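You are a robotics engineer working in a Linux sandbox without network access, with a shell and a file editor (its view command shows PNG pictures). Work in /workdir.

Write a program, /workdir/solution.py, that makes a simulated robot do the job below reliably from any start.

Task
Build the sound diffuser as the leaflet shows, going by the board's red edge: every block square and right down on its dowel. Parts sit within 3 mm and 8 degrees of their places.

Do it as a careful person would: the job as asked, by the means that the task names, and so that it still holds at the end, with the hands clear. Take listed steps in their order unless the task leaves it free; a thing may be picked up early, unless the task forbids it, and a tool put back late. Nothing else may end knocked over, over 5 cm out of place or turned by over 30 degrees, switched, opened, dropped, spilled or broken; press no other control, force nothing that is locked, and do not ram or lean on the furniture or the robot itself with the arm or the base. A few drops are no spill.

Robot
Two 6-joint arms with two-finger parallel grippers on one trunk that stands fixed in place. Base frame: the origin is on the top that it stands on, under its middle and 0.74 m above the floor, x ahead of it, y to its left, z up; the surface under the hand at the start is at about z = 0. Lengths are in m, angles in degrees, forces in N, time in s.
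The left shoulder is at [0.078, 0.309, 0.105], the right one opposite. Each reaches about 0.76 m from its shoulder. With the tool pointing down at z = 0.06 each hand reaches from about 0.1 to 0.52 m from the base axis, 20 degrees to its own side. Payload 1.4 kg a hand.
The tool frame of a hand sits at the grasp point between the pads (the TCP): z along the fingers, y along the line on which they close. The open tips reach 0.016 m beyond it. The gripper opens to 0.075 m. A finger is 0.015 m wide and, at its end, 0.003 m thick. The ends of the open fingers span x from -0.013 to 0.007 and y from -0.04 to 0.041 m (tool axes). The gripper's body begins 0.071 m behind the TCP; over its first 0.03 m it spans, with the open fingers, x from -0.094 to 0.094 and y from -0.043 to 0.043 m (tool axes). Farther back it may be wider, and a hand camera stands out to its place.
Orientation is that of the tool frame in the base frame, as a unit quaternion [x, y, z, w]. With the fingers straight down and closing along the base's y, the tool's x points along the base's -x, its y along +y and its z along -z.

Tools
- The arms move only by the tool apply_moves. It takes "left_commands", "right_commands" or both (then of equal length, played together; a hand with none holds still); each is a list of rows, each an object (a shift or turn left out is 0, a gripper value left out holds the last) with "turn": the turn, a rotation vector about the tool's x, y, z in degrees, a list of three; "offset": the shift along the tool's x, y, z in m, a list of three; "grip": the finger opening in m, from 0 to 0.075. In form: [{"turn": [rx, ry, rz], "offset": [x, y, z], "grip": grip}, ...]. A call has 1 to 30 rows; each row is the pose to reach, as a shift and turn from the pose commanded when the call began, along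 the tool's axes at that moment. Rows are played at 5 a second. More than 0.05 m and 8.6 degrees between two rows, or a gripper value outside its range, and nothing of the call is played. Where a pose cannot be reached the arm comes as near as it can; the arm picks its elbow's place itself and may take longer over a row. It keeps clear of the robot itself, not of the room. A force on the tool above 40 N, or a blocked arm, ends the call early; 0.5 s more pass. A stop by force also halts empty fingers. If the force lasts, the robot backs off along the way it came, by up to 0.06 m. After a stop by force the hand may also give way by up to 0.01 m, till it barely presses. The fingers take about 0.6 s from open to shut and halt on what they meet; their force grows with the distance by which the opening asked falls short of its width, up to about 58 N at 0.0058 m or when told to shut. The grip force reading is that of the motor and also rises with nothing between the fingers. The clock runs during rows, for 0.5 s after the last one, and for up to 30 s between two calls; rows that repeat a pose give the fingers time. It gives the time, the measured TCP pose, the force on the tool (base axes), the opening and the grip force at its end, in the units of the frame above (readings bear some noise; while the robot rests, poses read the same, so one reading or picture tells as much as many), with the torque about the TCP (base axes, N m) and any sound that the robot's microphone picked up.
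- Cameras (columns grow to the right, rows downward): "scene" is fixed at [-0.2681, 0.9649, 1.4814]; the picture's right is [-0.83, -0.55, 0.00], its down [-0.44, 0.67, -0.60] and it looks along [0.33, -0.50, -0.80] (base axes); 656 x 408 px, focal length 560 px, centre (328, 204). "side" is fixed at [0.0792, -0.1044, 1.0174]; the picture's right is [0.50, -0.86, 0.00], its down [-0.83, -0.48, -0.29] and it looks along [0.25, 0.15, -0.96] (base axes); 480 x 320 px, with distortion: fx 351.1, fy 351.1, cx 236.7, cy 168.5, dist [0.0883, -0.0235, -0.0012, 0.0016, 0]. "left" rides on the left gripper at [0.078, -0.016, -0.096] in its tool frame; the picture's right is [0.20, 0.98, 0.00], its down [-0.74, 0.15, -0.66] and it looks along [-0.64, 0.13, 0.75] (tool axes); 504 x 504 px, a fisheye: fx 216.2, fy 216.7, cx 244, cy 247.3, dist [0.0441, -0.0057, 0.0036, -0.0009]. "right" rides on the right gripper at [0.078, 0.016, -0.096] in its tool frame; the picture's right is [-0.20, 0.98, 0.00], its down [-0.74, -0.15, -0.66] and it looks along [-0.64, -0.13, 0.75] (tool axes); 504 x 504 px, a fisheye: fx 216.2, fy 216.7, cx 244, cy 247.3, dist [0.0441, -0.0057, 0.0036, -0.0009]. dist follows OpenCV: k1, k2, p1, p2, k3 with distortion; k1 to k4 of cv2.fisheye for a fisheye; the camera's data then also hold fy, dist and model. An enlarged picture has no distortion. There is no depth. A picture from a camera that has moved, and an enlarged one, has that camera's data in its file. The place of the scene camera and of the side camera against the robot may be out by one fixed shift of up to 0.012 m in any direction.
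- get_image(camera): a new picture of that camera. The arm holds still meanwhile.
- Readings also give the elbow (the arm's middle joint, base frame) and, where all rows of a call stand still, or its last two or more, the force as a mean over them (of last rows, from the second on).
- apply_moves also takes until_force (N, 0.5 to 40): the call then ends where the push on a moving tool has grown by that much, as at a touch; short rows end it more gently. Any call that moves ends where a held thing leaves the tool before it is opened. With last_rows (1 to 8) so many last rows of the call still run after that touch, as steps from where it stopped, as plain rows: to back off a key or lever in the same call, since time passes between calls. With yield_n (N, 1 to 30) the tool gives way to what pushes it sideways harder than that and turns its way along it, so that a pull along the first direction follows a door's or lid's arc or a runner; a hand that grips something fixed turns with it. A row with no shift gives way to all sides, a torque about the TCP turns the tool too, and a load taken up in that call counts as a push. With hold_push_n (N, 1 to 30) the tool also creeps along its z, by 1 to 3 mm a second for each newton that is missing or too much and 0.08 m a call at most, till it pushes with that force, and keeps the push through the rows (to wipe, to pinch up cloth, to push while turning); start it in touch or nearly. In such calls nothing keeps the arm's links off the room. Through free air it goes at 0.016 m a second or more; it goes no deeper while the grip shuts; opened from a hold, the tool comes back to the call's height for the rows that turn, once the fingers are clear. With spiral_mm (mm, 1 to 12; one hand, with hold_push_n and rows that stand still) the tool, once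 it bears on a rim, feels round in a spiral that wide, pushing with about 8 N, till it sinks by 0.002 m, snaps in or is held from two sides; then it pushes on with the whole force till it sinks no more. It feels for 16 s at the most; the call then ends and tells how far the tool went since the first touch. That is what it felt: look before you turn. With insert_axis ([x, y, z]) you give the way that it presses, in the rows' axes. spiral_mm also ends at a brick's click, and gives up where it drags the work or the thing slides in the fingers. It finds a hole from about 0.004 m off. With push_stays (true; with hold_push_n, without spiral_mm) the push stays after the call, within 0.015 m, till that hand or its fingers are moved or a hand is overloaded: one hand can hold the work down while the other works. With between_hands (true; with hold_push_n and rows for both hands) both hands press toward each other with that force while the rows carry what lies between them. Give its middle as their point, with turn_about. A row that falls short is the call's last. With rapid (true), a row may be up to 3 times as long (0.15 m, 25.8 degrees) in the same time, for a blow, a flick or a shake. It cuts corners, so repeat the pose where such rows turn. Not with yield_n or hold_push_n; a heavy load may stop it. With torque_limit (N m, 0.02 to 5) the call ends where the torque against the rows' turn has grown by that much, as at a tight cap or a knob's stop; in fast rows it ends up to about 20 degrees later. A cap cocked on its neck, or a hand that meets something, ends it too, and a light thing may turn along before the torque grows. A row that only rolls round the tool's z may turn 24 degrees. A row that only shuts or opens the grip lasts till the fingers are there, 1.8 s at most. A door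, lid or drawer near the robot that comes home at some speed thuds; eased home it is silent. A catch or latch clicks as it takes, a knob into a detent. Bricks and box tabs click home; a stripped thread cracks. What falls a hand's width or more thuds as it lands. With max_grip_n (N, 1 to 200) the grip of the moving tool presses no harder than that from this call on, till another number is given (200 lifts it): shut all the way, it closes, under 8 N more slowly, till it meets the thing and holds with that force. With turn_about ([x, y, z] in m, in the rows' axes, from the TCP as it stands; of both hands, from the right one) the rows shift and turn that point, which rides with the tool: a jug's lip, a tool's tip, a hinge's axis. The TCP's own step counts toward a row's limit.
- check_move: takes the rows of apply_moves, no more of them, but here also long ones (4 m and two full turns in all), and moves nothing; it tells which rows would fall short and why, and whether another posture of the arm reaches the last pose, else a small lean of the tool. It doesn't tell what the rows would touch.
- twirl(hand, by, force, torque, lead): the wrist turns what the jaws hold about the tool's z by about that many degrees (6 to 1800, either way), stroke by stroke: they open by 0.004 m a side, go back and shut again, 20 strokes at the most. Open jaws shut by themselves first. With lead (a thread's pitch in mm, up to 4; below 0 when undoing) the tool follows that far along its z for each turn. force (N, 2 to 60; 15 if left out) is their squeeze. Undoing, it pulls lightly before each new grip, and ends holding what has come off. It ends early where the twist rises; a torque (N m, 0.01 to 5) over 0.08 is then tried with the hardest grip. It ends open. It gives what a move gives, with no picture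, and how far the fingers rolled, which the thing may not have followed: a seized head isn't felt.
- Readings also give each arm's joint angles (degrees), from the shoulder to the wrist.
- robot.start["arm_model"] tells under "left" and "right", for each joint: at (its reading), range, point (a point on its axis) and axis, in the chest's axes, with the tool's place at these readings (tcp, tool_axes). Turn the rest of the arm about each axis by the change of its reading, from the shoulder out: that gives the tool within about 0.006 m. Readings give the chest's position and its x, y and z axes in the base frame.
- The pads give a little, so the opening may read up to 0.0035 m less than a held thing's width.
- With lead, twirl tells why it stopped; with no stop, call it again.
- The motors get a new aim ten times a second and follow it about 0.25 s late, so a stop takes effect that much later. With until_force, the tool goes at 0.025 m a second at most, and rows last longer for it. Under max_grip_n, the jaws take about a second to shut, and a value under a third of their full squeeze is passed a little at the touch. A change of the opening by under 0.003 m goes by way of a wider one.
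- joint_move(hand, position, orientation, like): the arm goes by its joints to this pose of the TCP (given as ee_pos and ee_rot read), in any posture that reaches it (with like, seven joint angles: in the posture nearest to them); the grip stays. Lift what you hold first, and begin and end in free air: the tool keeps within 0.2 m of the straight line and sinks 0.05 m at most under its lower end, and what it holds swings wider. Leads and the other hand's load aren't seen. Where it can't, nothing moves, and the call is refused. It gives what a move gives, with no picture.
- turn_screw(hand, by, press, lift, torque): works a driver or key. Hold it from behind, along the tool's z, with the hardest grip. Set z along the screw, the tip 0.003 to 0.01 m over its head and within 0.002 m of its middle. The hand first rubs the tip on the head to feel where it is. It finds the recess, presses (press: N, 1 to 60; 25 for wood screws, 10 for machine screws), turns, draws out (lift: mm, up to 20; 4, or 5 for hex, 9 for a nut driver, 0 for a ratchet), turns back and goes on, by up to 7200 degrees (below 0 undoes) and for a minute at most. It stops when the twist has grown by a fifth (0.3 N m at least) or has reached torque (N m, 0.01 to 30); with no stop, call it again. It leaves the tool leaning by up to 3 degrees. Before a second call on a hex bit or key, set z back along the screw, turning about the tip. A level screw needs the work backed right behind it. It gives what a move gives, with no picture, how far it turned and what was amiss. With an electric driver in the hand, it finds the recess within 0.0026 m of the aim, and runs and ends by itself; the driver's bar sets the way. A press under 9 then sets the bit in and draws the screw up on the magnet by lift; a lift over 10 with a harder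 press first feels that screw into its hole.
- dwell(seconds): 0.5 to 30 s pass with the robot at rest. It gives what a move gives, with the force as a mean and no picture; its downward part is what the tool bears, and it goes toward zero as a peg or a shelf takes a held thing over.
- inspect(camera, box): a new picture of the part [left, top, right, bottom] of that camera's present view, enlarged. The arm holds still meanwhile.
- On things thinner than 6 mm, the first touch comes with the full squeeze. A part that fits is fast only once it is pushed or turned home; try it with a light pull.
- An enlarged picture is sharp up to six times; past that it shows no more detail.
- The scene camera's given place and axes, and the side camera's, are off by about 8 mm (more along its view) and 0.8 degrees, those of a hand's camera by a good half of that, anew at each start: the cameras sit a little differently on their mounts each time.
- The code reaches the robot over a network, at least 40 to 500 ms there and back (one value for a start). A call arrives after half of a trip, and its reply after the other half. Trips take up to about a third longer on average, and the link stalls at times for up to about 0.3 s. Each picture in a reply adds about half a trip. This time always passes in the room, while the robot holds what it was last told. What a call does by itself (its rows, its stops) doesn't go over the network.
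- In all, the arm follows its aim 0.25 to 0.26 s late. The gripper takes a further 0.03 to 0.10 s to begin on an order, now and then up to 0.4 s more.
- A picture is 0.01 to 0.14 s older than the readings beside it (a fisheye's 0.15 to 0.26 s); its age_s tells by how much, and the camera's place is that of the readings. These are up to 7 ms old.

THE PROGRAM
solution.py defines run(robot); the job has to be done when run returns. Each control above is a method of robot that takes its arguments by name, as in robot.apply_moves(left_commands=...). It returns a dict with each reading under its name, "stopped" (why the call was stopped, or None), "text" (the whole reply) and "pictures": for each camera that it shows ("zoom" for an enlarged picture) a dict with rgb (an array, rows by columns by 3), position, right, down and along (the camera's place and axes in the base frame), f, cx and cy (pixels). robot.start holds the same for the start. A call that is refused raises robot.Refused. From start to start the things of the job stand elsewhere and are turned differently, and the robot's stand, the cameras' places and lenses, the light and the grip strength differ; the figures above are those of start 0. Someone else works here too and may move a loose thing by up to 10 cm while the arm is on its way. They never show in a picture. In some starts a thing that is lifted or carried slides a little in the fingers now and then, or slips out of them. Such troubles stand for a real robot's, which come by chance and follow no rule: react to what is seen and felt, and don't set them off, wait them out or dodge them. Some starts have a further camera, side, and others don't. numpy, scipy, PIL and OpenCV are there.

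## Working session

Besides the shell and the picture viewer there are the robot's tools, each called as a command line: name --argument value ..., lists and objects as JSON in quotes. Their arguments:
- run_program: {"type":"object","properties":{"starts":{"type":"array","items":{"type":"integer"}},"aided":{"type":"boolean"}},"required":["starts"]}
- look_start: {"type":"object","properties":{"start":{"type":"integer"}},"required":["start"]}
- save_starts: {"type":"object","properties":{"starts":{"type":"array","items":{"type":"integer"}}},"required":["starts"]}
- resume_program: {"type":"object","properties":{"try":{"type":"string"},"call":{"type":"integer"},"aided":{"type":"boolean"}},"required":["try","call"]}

Start 0 reads:
t: 0.0
left_ee_pos: [0.2862, 0.4431, 0.1315]
left_ee_rot: [-0.002, 1.0, 0.002, 0.0]
left_force: [-0.5, 0.2, -0.4]
left_torque: [0.0, 0.01, 0.01]
left_gripper_width: 0.075
left_finger_force: 0.0
left_joint angles: [-27.8, 7.3, 0.0, 95.4, 77.2, 90.2, -27.6]
left_elbow: [0.107, 0.325, 0.3668]
right_ee_pos: [0.3992, -0.2977, 0.1309]
right_ee_rot: [0.002, 1.0, 0.002, 0.002]
right_force: [-0.7, -0.1, 0.5]
right_torque: [0.01, -0.01, 0.0]
right_gripper_width: 0.075
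right_finger_force: 0.1
right_joint angles: [0.2, 24.9, 0.0, 72.7, 82.1, 89.8, 0.5]
right_elbow: [0.1911, -0.2989, 0.3439]
chest position: [0.0001, 0.0001, 0.1051]
chest axes: [[1.0, 0.0, 0.0], [0.0, 1.0, 0.0], [0.0, 0.0, 1.0]]
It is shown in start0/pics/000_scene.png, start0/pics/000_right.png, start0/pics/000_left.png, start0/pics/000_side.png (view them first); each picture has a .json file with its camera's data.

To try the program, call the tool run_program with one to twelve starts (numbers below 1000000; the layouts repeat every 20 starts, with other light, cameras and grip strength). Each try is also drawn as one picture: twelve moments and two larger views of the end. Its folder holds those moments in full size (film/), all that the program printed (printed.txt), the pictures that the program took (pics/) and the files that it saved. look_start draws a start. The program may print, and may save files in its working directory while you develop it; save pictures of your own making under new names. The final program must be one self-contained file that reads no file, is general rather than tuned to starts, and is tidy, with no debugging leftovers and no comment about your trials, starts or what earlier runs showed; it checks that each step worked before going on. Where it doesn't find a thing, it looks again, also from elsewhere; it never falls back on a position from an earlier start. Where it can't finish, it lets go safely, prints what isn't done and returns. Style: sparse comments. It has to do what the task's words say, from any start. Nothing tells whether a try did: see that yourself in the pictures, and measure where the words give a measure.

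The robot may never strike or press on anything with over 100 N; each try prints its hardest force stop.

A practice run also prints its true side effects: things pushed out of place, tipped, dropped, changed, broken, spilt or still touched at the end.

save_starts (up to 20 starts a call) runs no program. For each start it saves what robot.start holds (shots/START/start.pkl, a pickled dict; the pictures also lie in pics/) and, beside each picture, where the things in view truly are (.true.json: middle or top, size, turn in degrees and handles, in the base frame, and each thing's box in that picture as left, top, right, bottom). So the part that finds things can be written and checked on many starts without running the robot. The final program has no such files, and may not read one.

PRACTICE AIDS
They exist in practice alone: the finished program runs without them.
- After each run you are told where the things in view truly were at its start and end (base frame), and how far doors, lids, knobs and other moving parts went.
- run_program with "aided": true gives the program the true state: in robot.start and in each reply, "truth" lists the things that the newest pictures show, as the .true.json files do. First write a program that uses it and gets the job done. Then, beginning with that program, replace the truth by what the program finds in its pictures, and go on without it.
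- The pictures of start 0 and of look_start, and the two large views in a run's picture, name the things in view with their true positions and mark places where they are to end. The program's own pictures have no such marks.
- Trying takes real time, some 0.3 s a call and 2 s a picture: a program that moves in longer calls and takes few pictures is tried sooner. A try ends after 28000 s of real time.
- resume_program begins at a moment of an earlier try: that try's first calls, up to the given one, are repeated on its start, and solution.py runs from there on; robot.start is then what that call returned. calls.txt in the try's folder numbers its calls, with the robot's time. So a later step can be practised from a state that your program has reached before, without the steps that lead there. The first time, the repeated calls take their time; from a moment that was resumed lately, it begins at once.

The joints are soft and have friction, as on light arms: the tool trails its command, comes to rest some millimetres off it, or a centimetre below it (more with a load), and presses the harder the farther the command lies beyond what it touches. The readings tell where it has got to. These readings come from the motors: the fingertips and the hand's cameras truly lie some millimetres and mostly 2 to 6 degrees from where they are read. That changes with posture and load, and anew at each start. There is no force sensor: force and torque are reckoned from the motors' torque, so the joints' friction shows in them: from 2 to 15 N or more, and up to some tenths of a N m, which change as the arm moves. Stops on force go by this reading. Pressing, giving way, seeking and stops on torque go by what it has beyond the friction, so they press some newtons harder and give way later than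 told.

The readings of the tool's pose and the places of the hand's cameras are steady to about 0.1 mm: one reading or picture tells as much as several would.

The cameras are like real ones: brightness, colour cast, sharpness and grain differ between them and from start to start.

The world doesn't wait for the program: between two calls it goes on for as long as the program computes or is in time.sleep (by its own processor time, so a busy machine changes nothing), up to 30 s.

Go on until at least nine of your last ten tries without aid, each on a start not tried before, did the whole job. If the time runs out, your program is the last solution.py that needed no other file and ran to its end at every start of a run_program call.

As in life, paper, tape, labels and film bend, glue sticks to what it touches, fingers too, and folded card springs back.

```bash
cd /workdir; ls -laR . | head -60; cat start0/pics/*.json; nproc; python3 -c "import cv2, scipy, numpy; print(cv2.__version__, scipy.__version__, numpy.__version__)"
```

```text
.:
total 16
drwxr-xr-x  4 agent agent 4096 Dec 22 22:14 .
drwxr-xr-x 22 root  root  4096 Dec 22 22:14 ..
drwxr-xr-x  2 agent agent 4096 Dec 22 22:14 pics
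drwxr-xr-x  3 agent agent 4096 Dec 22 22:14 start0

./pics:
total 8
drwxr-xr-x 2 agent agent 4096 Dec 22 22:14 .
drwxr-xr-x 4 agent agent 4096 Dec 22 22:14 ..

./start0:
total 12
drwxr-xr-x 3 agent agent 4096 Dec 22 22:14 .
drwxr-xr-x 4 agent agent 4096 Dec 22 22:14 ..
drwxr-xr-x 2 agent agent 4096 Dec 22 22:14 pics

./start0/pics:
total 1364
drwxr-xr-x 2 agent agent   4096 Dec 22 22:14 .
drwxr-xr-x 3 agent agent   4096 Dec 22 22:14 ..
-rw-r--r-- 1 agent agent    274 Jan  1  1970 000_left.json
-rw-r--r-- 1 agent agent 299269 Jan  1  1970 000_left.png
-rw-r--r-- 1 agent agent    275 Jan  1  1970 000_right.json
-rw-r--r-- 1 agent agent 362496 Jan  1  1970 000_right.png
-rw-r--r-- 1 agent agent    199 Jan  1  1970 000_scene.json
-rw-r--r-- 1 agent agent 450722 Jan  1  1970 000_scene.png
-rw-r--r-- 1 agent agent    277 Jan  1  1970 000_side.json
-rw-r--r-- 1 agent agent 248018 Jan  1  1970 000_side.png
{"position": [0.2079, 0.4265, 0.2281], "right": [-0.2064, 0.9785, 0.0036], "down": [0.7383, 0.1534, 0.6568], "along": [0.6421, 0.1382, -0.754], "f": 216.2, "cx": 244.0, "cy": 247.3, "fy": 216.7, "dist": [0.0441, -0.0057, 0.0036, -0.0009], "model": "fisheye", "age_s": 0.189}{"position": [0.3207, -0.2817, 0.2263], "right": [0.2065, 0.9784, 0.0031], "down": [0.735, -0.1572, 0.6596], "along": [0.6459, -0.134, -0.7516], "f": 216.2, "cx": 244.0, "cy": 247.3, "fy": 216.7, "dist": [0.0441, -0.0057, 0.0036, -0.0009], "model": "fisheye", "age_s": 0.227}{"position": [-0.2681, 0.9649, 1.4814], "right": [-0.8325, -0.554, 0.0], "down": [-0.4434, 0.6662, -0.5996], "along": [0.3322, -0.4992, -0.8003], "f": 560.5, "cx": 328.0, "cy": 204.0, "age_s": 0.062}{"position": [0.0792, -0.1044, 1.0174], "right": [0.5023, -0.8647, 0.0], "down": [-0.8266, -0.4802, -0.2934], "along": [0.2537, 0.1474, -0.956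], "f": 351.1, "cx": 236.7, "cy": 168.5, "fy": 351.1, "dist": [0.0883, -0.0235, -0.0012, 0.0016, 0], "model": "radial", "age_s": 0.109}2
4.12.0 1.16.1 2.3.5
```

View /workdir/start0/pics/000_scene.png

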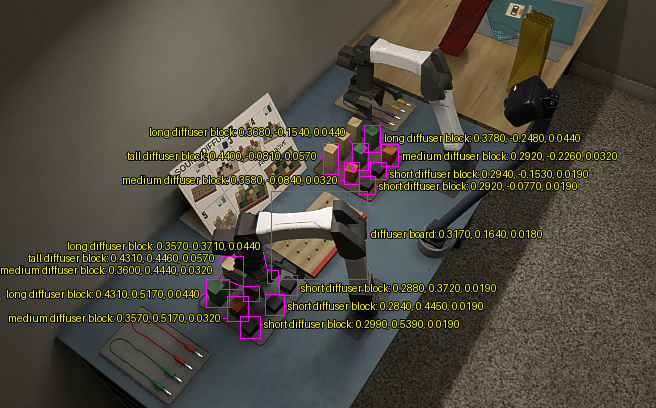

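View /workdir/start0/pics/000_right.png

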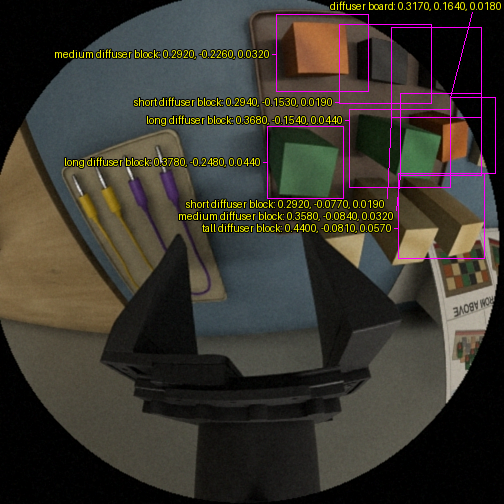

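View /workdir/start0/pics/000_left.png

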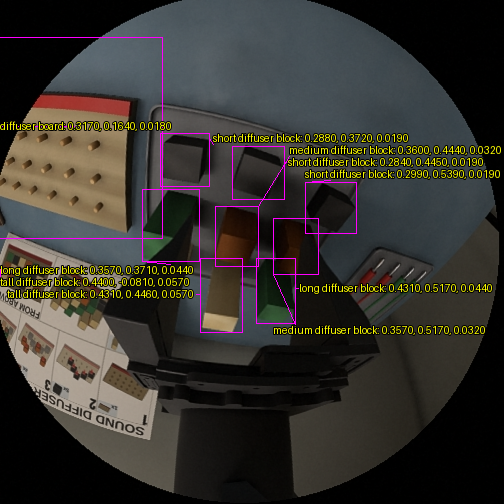

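View /workdir/start0/pics/000_side.png

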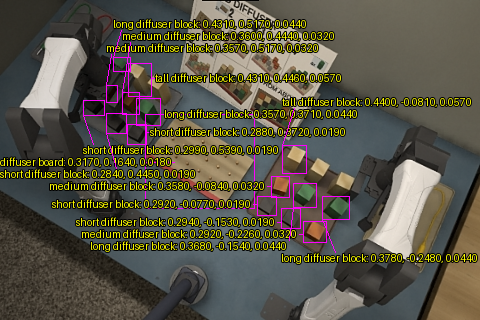

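save_starts --starts '[0,1,2,3,4,5,6,7,8,9,10,11,12,13,14,15,16,17,18,19]'

```text
shots/0: start.pkl, pics/000_scene.true.json, pics/000_right.true.json, pics/000_left.true.json, pics/000_side.true.json
shots/1: start.pkl, pics/000_scene.true.json, pics/000_right.true.json, pics/000_left.true.json, pics/000_side.true.json
shots/2: start.pkl, pics/000_scene.true.json, pics/000_right.true.json, pics/000_left.true.json, pics/000_side.true.json
shots/3: start.pkl, pics/000_scene.true.json, pics/000_right.true.json, pics/000_left.true.json, pics/000_side.true.json
shots/4: start.pkl, pics/000_scene.true.json, pics/000_right.true.json, pics/000_left.true.json, pics/000_side.true.json
shots/5: start.pkl, pics/000_scene.true.json, pics/000_right.true.json, pics/000_left.true.json, pics/000_side.true.json
shots/6: start.pkl, pics/000_scene.true.json, pics/000_right.true.json, pics/000_left.true.json, pics/000_side.true.json
shots/7: start.pkl, pics/000_scene.true.json, pics/000_right.true.json, pics/000_left.true.json, pics/000_side.true.json
shots/8: start.pkl, pics/000_scene.true.json, pics/000_right.true.json, pics/000_left.true.json, pics/000_side.true.json
shots/9: start.pkl, pics/000_scene.true.json, pics/000_right.true.json, pics/000_left.true.json, pics/000_side.true.json
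shots/10: start.pkl, pics/000_scene.true.json, pics/000_right.true.json, pics/000_left.true.json, pics/000_side.true.json
shots/11: start.pkl, pics/000_scene.true.json, pics/000_right.true.json, pics/000_left.true.json, pics/000_side.true.json
shots/12: start.pkl, pics/000_scene.true.json, pics/000_right.true.json, pics/000_left.true.json, pics/000_side.true.json
shots/13: start.pkl, pics/000_scene.true.json, pics/000_right.true.json, pics/000_left.true.json, pics/000_side.true.json
shots/14: start.pkl, pics/000_scene.true.json, pics/000_right.true.json, pics/000_left.true.json, pics/000_side.true.json
shots/15: start.pkl, pics/000_scene.true.json, pics/000_right.true.json, pics/000_left.true.json, pics/000_side.true.json
shots/16: start.pkl, pics/000_scene.true.json, pics/000_right.true.json, pics/000_left.true.json, pics/000_side.true.json
shots/17: start.pkl, pics/000_scene.true.json, pics/000_right.true.json, pics/000_left.true.json, pics/000_side.true.json
shots/18: start.pkl, pics/000_scene.true.json, pics/000_right.true.json, pics/000_left.true.json, pics/000_side.true.json
shots/19: start.pkl, pics/000_scene.true.json, pics/000_right.true.json, pics/000_left.true.json, pics/000_side.true.json
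```

```bash
cd /workdir; ls -la shots/0 shots/0/pics; cat shots/0/pics/000_scene.true.json; echo; python3 -c "
import pickle
d=pickle.load(open('shots/0/start.pkl','rb'))
for k,v in d.items():
    if k=='pictures':
        for c,p in v.items(): print(c,{a:(b.shape if hasattr(b,'shape') else b) for a,b in p.items()})
    else: print(k,':',v)
"
```

```text
shots/0:
total 2740
drwxr-xr-x  3 agent agent    4096 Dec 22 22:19 .
drwxr-xr-x 22 agent agent    4096 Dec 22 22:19 ..
drwxr-xr-x  2 agent agent    4096 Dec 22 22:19 pics
-rw-r--r--  1 agent agent 2793172 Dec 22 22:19 start.pkl

shots/0/pics:
total 1340
drwxr-xr-x 2 agent agent   4096 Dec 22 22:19 .
drwxr-xr-x 3 agent agent   4096 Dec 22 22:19 ..
-rw-r--r-- 1 agent agent    274 Jan  1  1970 000_left.json
-rw-r--r-- 1 agent agent 300043 Jan  1  1970 000_left.png
-rw-r--r-- 1 agent agent   2747 Jan  1  1970 000_left.true.json
-rw-r--r-- 1 agent agent    275 Jan  1  1970 000_right.json
-rw-r--r-- 1 agent agent 373948 Jan  1  1970 000_right.png
-rw-r--r-- 1 agent agent   2685 Jan  1  1970 000_right.true.json
-rw-r--r-- 1 agent agent    199 Jan  1  1970 000_scene.json
-rw-r--r-- 1 agent agent 419396 Jan  1  1970 000_scene.png
-rw-r--r-- 1 agent agent   2923 Jan  1  1970 000_scene.true.json
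-rw-r--r-- 1 agent agent    277 Jan  1  1970 000_side.json
-rw-r--r-- 1 agent agent 225650 Jan  1  1970 000_side.png
-rw-r--r-- 1 agent agent   2915 Jan  1  1970 000_side.true.json
{"time_s": 0.0, "things": [{"name": "diffuser board", "centre": [0.317, 0.164, 0.018], "size": [0.28, 0.17, 0.035], "yaw": -93.0, "tilt": 0, "foot_top_z": [0.0, 0.035], "box": [271, 191, 367, 279]}, {"name": "short diffuser block", "centre": [0.299, 0.539, 0.019], "size": [0.038, 0.038, 0.03], "yaw": 174.0, "tilt": 0, "foot_top_z": [0.004, 0.034], "box": [240, 316, 260, 338]}, {"name": "short diffuser block", "centre": [0.292, -0.077, 0.019], "size": [0.038, 0.038, 0.03], "yaw": -92.0, "tilt": 0, "foot_top_z": [0.004, 0.034], "box": [359, 176, 375, 194]}, {"name": "short diffuser block", "centre": [0.284, 0.445, 0.019], "size": [0.038, 0.038, 0.03], "yaw": -94.0, "tilt": 0, "foot_top_z": [0.004, 0.034], "box": [265, 294, 284, 315]}, {"name": "short diffuser block", "centre": [0.294, -0.153, 0.019], "size": [0.038, 0.038, 0.03], "yaw": -93.0, "tilt": 0, "foot_top_z": [0.004, 0.034], "box": [370, 162, 386, 179]}, {"name": "short diffuser block", "centre": [0.288, 0.372, 0.019], "size": [0.038, 0.038, 0.03], "yaw": -87.0, "tilt": 0, "foot_top_z": [0.004, 0.034], "box": [279, 275, 297, 295]}, {"name": "medium diffuser block", "centre": [0.292, -0.226, 0.032], "size": [0.038, 0.038, 0.055], "yaw": -91.0, "tilt": 0, "foot_top_z": [0.004, 0.059], "box": [381, 144, 398, 166]}, {"name": "medium diffuser block", "centre": [0.357, 0.517, 0.032], "size": [0.038, 0.038, 0.055], "yaw": -90.0, "tilt": 0, "foot_top_z": [0.004, 0.059], "box": [227, 296, 248, 321]}, {"name": "medium diffuser block", "centre": [0.358, -0.084, 0.032], "size": [0.038, 0.038, 0.055], "yaw": -166.0, "tilt": 0, "foot_top_z": [0.004,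 0.059], "box": [344, 162, 359, 184]}, {"name": "medium diffuser block", "centre": [0.36, 0.444, 0.032], "size": [0.038, 0.038, 0.055], "yaw": -92.0, "tilt": 0, "foot_top_z": [0.004, 0.059], "box": [243, 286, 259, 301]}, {"name": "long diffuser block", "centre": [0.368, -0.154, 0.044], "size": [0.038, 0.038, 0.08], "yaw": -95.0, "tilt": 0, "foot_top_z": [0.004, 0.084], "box": [352, 143, 368, 170]}, {"name": "long diffuser block", "centre": [0.357, 0.371, 0.044], "size": [0.038, 0.038, 0.08], "yaw": -90.0, "tilt": 0, "foot_top_z": [0.004, 0.084], "box": [267, 270, 278, 283]}, {"name": "long diffuser block", "centre": [0.378, -0.248, 0.044], "size": [0.038, 0.038, 0.08], "yaw": 80.0, "tilt": 0, "foot_top_z": [0.004, 0.084], "box": [364, 125, 380, 152]}, {"name": "long diffuser block", "centre": [0.431, 0.517, 0.044], "size": [0.038, 0.038, 0.08], "yaw": -93.0, "tilt": 0, "foot_top_z": [0.004, 0.084], "box": [206, 279, 229, 307]}, {"name": "tall diffuser block", "centre": [0.44, -0.081, 0.057], "size": [0.038, 0.038, 0.105], "yaw": -88.0, "tilt": 0, "foot_top_z": [0.004, 0.109], "box": [323, 143, 338, 174]}, {"name": "tall diffuser block", "centre": [0.431, 0.446, 0.057], "size": [0.038, 0.038, 0.105], "yaw": -88.0, "tilt": 0, "foot_top_z": [0.004, 0.109], "box": [221, 256, 243, 289]}]}
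stopped : None
text : t: 0.0
left_ee_pos: [0.2862, 0.4431, 0.1315]
left_ee_rot: [-0.002, 1.0, 0.002, 0.0]
left_force: [-0.5, 0.2, -0.4]
left_torque: [0.0, 0.01, 0.01]
left_gripper_width: 0.075
left_finger_force: 0.0
left_joint angles: [-27.8, 7.3, 0.0, 95.4, 77.2, 90.2, -27.6]
left_elbow: [0.107, 0.325, 0.3668]
right_ee_pos: [0.3992, -0.2977, 0.1309]
right_ee_rot: [0.002, 1.0, 0.002, 0.002]
right_force: [-0.7, -0.1, 0.5]
right_torque: [0.01, -0.01, 0.0]
right_gripper_width: 0.075
right_finger_force: 0.1
right_joint angles: [0.2, 24.9, 0.0, 72.7, 82.1, 89.8, 0.5]
right_elbow: [0.1911, -0.2989, 0.3439]
chest position: [0.0001, 0.0001, 0.1051]
chest axes: [[1.0, 0.0, 0.0], [0.0, 1.0, 0.0], [0.0, 0.0, 1.0]]
t : 0.0
left_ee_pos : [0.2862, 0.4431, 0.1315]
left_ee_rot : [-0.002, 1.0, 0.002, 0.0]
left_force : [-0.5, 0.2, -0.4]
left_torque : [0.0, 0.01, 0.01]
left_gripper_width : 0.075
left_finger_force : 0.0
left_joint angles : [-27.8, 7.3, 0.0, 95.4, 77.2, 90.2, -27.6]
left_elbow : [0.107, 0.325, 0.3668]
right_ee_pos : [0.3992, -0.2977, 0.1309]
right_ee_rot : [0.002, 1.0, 0.002, 0.002]
right_force : [-0.7, -0.1, 0.5]
right_torque : [0.01, -0.01, 0.0]
right_gripper_width : 0.075
right_finger_force : 0.1
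right_joint angles : [0.2, 24.9, 0.0, 72.7, 82.1, 89.8, 0.5]
right_elbow : [0.1911, -0.2989, 0.3439]
chest position : [0.0001, 0.0001, 0.1051]
chest axes : [[1.0, 0.0, 0.0], [0.0, 1.0, 0.0], [0.0, 0.0, 1.0]]
scene {'position': (3,), 'right': (3,), 'down': (3,), 'along': (3,), 'f': 560.5, 'cx': 328.0, 'cy': 204.0, 'age_s': 0.062, 'rgb': (408, 656, 3)}
right {'position': (3,), 'right': (3,), 'down': (3,), 'along': (3,), 'f': 216.2, 'cx': 244.0, 'cy': 247.3, 'fy': 216.7, 'dist': (4,), 'model': 'fisheye', 'age_s': 0.227, 'rgb': (504, 504, 3)}
left {'position': (3,), 'right': (3,), 'down': (3,), 'along': (3,), 'f': 216.2, 'cx': 244.0, 'cy': 247.3, 'fy': 216.7, 'dist': (4,), 'model': 'fisheye', 'age_s': 0.189, 'rgb': (504, 504, 3)}
side {'position': (3,), 'right': (3,), 'down': (3,), 'along': (3,), 'f': 351.1, 'cx': 236.7, 'cy': 168.5, 'fy': 351.1, 'dist': (5,), 'model': 'radial', 'age_s': 0.109, 'rgb': (320, 480, 3)}
arm_model : {'left': {'at': [-27.8, 7.28, 0.0, 95.4, 77.25, 90.22, -27.6], 'range': [[-148.0, 173.0], [-88.0, 118.0], [0.0, 0.0], [2.0, 175.0], [-88.0, 88.0], [2.0, 178.0], [-118.0, 118.0]], 'point': [[0.06, 0.3, -0.0409], [0.0777, 0.3093, 0.0], [0.0777, 0.3093, 0.0], [0.1073, 0.3249, 0.2619], [0.3304, 0.4425, 0.2667], [0.3654, 0.461, 0.1927], [0.3304, 0.4427, 0.1574]], 'axis': [[0.0, 0.0, -1.0], [-0.4663, 0.8846, 0.0], [0.0, 0.0, 0.0], [-0.4663, 0.8846, 0.0], [-0.4663, 0.8846, 0.0], [0.8846, 0.4663, 0.0012], [0.0007, -0.0039, 1.0]], 'slides': [False, False, False, False, False, False, False], 'tcp': [0.2863, 0.4431, 0.0264], 'tool_axes': [[-1.0, -0.0034, 0.0007], [-0.0034, 1.0, 0.0039], [-0.0007, 0.0039, -1.0]]}, 'right': {'at': [0.24, 24.95, 0.0, 72.69, 82.1, 89.84, 0.48], 'range': [[-148.0, 173.0], [-88.0, 118.0], [0.0, 0.0], [2.0, 175.0], [-88.0, 88.0], [2.0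, 178.0], [-118.0, 118.0]], 'point': [[0.06, -0.3, -0.0409], [0.08, -0.2999, 0.0], [0.08, -0.2999, 0.0], [0.1914, -0.2994, 0.2394], [0.4422, -0.2984, 0.2663], [0.482, -0.2983, 0.1925], [0.4426, -0.2983, 0.157]], 'axis': [[0.0, 0.0, 1.0], [-0.0041, 1.0, 0.0], [0.0, 0.0, 0.0], [-0.0041, 1.0, 0.0], [-0.0041, 1.0, 0.0], [-1.0, -0.0041, -0.0044], [0.0044, 0.0028, -1.0]], 'slides': [False, False, False, False, False, False, False], 'tcp': [0.3992, -0.2978, 0.0258], 'tool_axes': [[-1.0, 0.0042, -0.0044], [0.0042, 1.0, 0.0028], [0.0044, 0.0028, -1.0]]}}
```

```bash
cd /workdir; mkdir -p v; cat > sheet.py <<'E'
import pickle,cv2,numpy as np,sys,json
def load(i): return pickle.load(open(f'shots/{i}/start.pkl','rb'))
if __name__=='__main__':
  for g in range(0,20,4):
    ims=[]
    for i in range(g,g+4):
        d=load(i); im=d['pictures']['scene']['rgb'][...,::-1]
        im=cv2.resize(im,(984,612),interpolation=cv2.INTER_CUBIC); cv2.putText(im,str(i),(10,30),0,1,(0,255,255),2); ims.append(im)
    cv2.imwrite(f'v/scene{g}.png',np.vstack([np.hstack(ims[:2]),np.hstack(ims[2:])]))
  for i in range(20):
    d=load(i)
    th={}
    for c in d['pictures']:
        for t in json.load(open(f'shots/{i}/pics/000_{c}.true.json'))['things']:
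            th[(t['name'],tuple(t['centre']))]=t
    from collections import Counter
    print(i,dict(Counter(k[0].split()[0] for k in th)), {c:(p['rgb'].shape[:2],p['f']) for c,p in d['pictures'].items()})
    print('   ',[ (t['centre'],t['size'],t['yaw']) for t in th.values() if 'block' not in t['name']], d['left_ee_pos'],d['right_ee_pos'],d['pictures']['scene']['position'],d['pictures']['side']['position'])
E
python3 sheet.py
```

```text
0 {'diffuser': 1, 'short': 5, 'medium': 4, 'long': 4, 'tall': 2} {'scene': ((408, 656), 560.5), 'right': ((504, 504), 216.2), 'left': ((504, 504), 216.2), 'side': ((320, 480), 351.1)}
    [([0.317, 0.164, 0.018], [0.28, 0.17, 0.035], -93.0)] [0.2862, 0.4431, 0.1315] [0.3992, -0.2977, 0.1309] [-0.2681  0.9649  1.4814] [ 0.0792 -0.1044  1.0174]
1 {'diffuser': 1, 'short': 5, 'medium': 4, 'long': 4, 'tall': 2} {'scene': ((408, 656), 392.5), 'right': ((504, 504), 216.2), 'left': ((504, 504), 216.2), 'side': ((320, 480), 403.7)}
    [([0.291, 0.2, 0.018], [0.28, 0.17, 0.035], -80.0)] [0.2062, 0.5168, 0.134] [0.3987, -0.2978, 0.1307] [0.3371 0.8793 0.7087] [-0.0125  0.0176  1.0545]
2 {'diffuser': 1, 'short': 5, 'medium': 4, 'long': 4, 'tall': 2} {'scene': ((408, 656), 560.5), 'right': ((504, 504), 216.2), 'left': ((504, 504), 216.2), 'side': ((320, 480), 390.0)}
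    [([0.265, 0.16, 0.018], [0.28, 0.17, 0.035], -83.0)] [0.2356, 0.4971, 0.1314] [0.3982, -0.2978, 0.1308] [-0.525   0.9378  1.4251] [0.4041 0.0106 1.0668]
3 {'diffuser': 1, 'short': 5, 'medium': 4, 'long': 4, 'tall': 2} {'scene': ((408, 656), 391.8), 'right': ((504, 504), 216.2), 'left': ((504, 504), 216.2), 'side': ((320, 480), 391.2)}
    [([0.359, 0.133, 0.018], [0.28, 0.17, 0.035], 82.0)] [0.3759, 0.4727, 0.1361] [0.3977, -0.2981, 0.1303] [-0.0128  0.6075  0.8602] [ 0.0708 -0.0275  1.031 ]
4 {'diffuser': 1, 'short': 5, 'medium': 4, 'long': 4, 'tall': 2} {'scene': ((408, 656), 560.5), 'right': ((504, 504), 216.2), 'left': ((504, 504), 216.2), 'side': ((320, 480), 391.5)}
    [([0.236, 0.143, 0.018], [0.28, 0.17, 0.035], -87.0)] [0.2429, 0.4911, 0.1319] [0.398, -0.298, 0.1312] [-0.1356 -0.3354  0.914 ] [ 0.4023 -0.1079  1.0413]
5 {'diffuser': 1, 'short': 5, 'medium': 4, 'long': 4, 'tall': 2} {'scene': ((408, 656), 523.0), 'right': ((504, 504), 216.2), 'left': ((504, 504), 216.2), 'side': ((320, 480), 429.6)}
    [([0.333, 0.176, 0.018], [0.28, 0.17, 0.035], -74.0)] [0.2774, 0.4561, 0.1316] [0.3989, -0.298, 0.1307] [-0.1345 -0.2085  0.9034] [0.3906 0.0967 1.0818]
6 {'diffuser': 1, 'short': 5, 'medium': 4, 'long': 4, 'tall': 2} {'scene': ((408, 656), 560.5), 'right': ((504, 504), 216.2), 'left': ((504, 504), 216.2), 'side': ((320, 480), 396.7)}
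    [([0.308, 0.157, 0.018], [0.28, 0.17, 0.035], -100.0)] [0.2825, 0.4458, 0.1105] [0.3977, -0.2977, 0.1309] [ 0.0751 -0.8769  0.8755] [ 0.0449 -0.0089  1.0244]
7 {'diffuser': 1, 'short': 5, 'medium': 4, 'long': 4, 'tall': 2} {'scene': ((408, 656), 432.4), 'right': ((504, 504), 216.2), 'left': ((504, 504), 216.2), 'side': ((320, 480), 423.3)}
    [([0.283, 0.202, 0.018], [0.28, 0.17, 0.035], -96.0)] [0.2159, 0.5116, 0.1318] [0.3982, -0.2979, 0.1308] [0.5282 0.9012 0.6215] [0.0327 0.069  1.0729]
8 {'diffuser': 1, 'short': 5, 'medium': 4, 'long': 4, 'tall': 2} {'scene': ((408, 656), 501.8), 'right': ((504, 504), 216.2), 'left': ((504, 504), 216.2), 'side': ((320, 480), 440.6)}
    [([0.27, 0.303, 0.018], [0.28, 0.17, 0.035], -88.0)] [0.399, 0.2976, 0.1187] [0.399, -0.298, 0.1306] [-0.1904  0.6488  0.9205] [-0.2527  0.244   1.4017]
9 {'diffuser': 1, 'short': 5, 'medium': 4, 'long': 4, 'tall': 2} {'scene': ((408, 656), 560.5), 'right': ((504, 504), 216.2), 'left': ((504, 504), 216.2), 'side': ((320, 480), 426.1)}
    [([0.27, 0.056, 0.018], [0.28, 0.17, 0.035], -76.0)] [0.3977, 0.2979, 0.1315] [0.3965, -0.2978, 0.131] [-0.3933  0.6391  1.091 ] [-0.0935  0.01    1.0074]
10 {'diffuser': 1, 'short': 5, 'medium': 4, 'long': 4, 'tall': 2} {'scene': ((408, 656), 560.5), 'right': ((504, 504), 216.2), 'left': ((504, 504), 216.2), 'side': ((320, 480), 380.4)}
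    [([0.309, 0.14, 0.018], [0.28, 0.17, 0.035], 87.0)] [0.2879, 0.4389, 0.1186] [0.3979, -0.2978, 0.1308] [-0.2695  1.0527  1.4123] [ 0.0769 -0.0277  1.0348]
11 {'diffuser': 1, 'short': 5, 'medium': 4, 'long': 4, 'tall': 2} {'scene': ((408, 656), 560.5), 'right': ((504, 504), 216.2), 'left': ((504, 504), 216.2), 'side': ((320, 480), 389.0)}
    [([0.27, 0.199, 0.018], [0.28, 0.17, 0.035], -102.0)] [0.2017, 0.5195, 0.1314] [0.3985, -0.2978, 0.1311] [-0.2498 -0.4947  0.6376] [ 0.0188 -0.1348  1.0509]
12 {'diffuser': 1, 'short': 5, 'medium': 4, 'long': 4, 'tall': 2} {'scene': ((408, 656), 560.5), 'right': ((504, 504), 216.2), 'left': ((504, 504), 216.2), 'side': ((320, 480), 440.6)}
    [([0.308, 0.101, 0.018], [0.28, 0.17, 0.035], -3.0)] [0.3819, 0.4615, 0.1321] [0.3979, -0.2984, 0.1309] [-0.2171  0.8821  1.0245] [0.0698 0.0857 1.0431]
13 {'diffuser': 1, 'short': 5, 'medium': 4, 'long': 4, 'tall': 2} {'scene': ((408, 656), 560.5), 'right': ((504, 504), 216.2), 'left': ((504, 504), 216.2), 'side': ((320, 480), 320.8)}
    [([0.243, 0.178, 0.018], [0.28, 0.17, 0.035], -98.0)] [0.2759, 0.4566, 0.1293] [0.3992, -0.2983, 0.1306] [-0.3177 -0.3468  0.7062] [0.0298 0.4149 1.0262]
14 {'diffuser': 1, 'short': 5, 'medium': 4, 'long': 4, 'tall': 2} {'scene': ((408, 656), 403.6), 'right': ((504, 504), 216.2), 'left': ((504, 504), 216.2), 'side': ((320, 480), 399.9)}
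    [([0.305, 0.19, 0.018], [0.28, 0.17, 0.035], 180.0)] [0.2791, 0.4536, 0.138] [0.3989, -0.2983, 0.1309] [0.5802 0.7595 0.711 ] [0.0833 0.0282 1.046 ]
15 {'diffuser': 1, 'short': 5, 'medium': 4, 'long': 4, 'tall': 2} {'scene': ((408, 656), 560.5), 'right': ((504, 504), 216.2), 'left': ((504, 504), 216.2), 'side': ((320, 480), 314.9)}
    [([0.274, 0.094, 0.018], [0.28, 0.17, 0.035], 96.0)] [0.3985, 0.4265, 0.1332] [0.3067, -0.298, 0.1305] [-0.5286  0.715   1.5143] [-0.003  -0.1462  1.0047]
16 {'diffuser': 1, 'short': 5, 'medium': 4, 'long': 4, 'tall': 2} {'scene': ((408, 656), 537.2), 'right': ((504, 504), 216.2), 'left': ((504, 504), 216.2), 'side': ((320, 480), 345.4)}
    [([0.285, 0.146, 0.018], [0.28, 0.17, 0.035], 163.0)] [0.2882, 0.4399, 0.1337] [0.3977, -0.298, 0.1298] [0.1874 1.0375 1.0048] [ 0.0548 -0.1469  1.0002]
17 {'diffuser': 1, 'short': 5, 'medium': 4, 'long': 4, 'tall': 2} {'scene': ((408, 656), 557.8), 'right': ((504, 504), 216.2), 'left': ((504, 504), 216.2), 'side': ((320, 480), 392.0)}
    [([0.32, 0.15, 0.018], [0.28, 0.17, 0.035], -98.0)] [0.2816, 0.4486, 0.114] [0.3974, -0.2978, 0.1311] [-0.1439 -0.2576  0.8562] [ 0.5149 -0.0055  1.031 ]
18 {'diffuser': 1, 'short': 5, 'medium': 4, 'long': 4, 'tall': 2} {'scene': ((408, 656), 547.7), 'right': ((504, 504), 216.2), 'left': ((504, 504), 216.2), 'side': ((320, 480), 276.3)}
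    [([0.21, 0.196, 0.018], [0.28, 0.17, 0.035], -90.0)] [0.2156, 0.5112, 0.134] [0.3976, -0.2979, 0.1311] [-0.1713 -0.4531  0.7989] [ 0.2135 -0.0411  1.094 ]
19 {'diffuser': 1, 'short': 5, 'medium': 4, 'long': 4, 'tall': 2} {'scene': ((408, 656), 560.5), 'right': ((504, 504), 216.2), 'left': ((504, 504), 216.2), 'side': ((320, 480), 306.2)}
    [([0.324, 0.147, 0.018], [0.28, 0.17, 0.035], -94.0)] [0.288, 0.4412, 0.1316] [0.3987, -0.2981, 0.1308] [-0.3702  0.8701  1.4782] [0.2516 0.025  1.0621]
```

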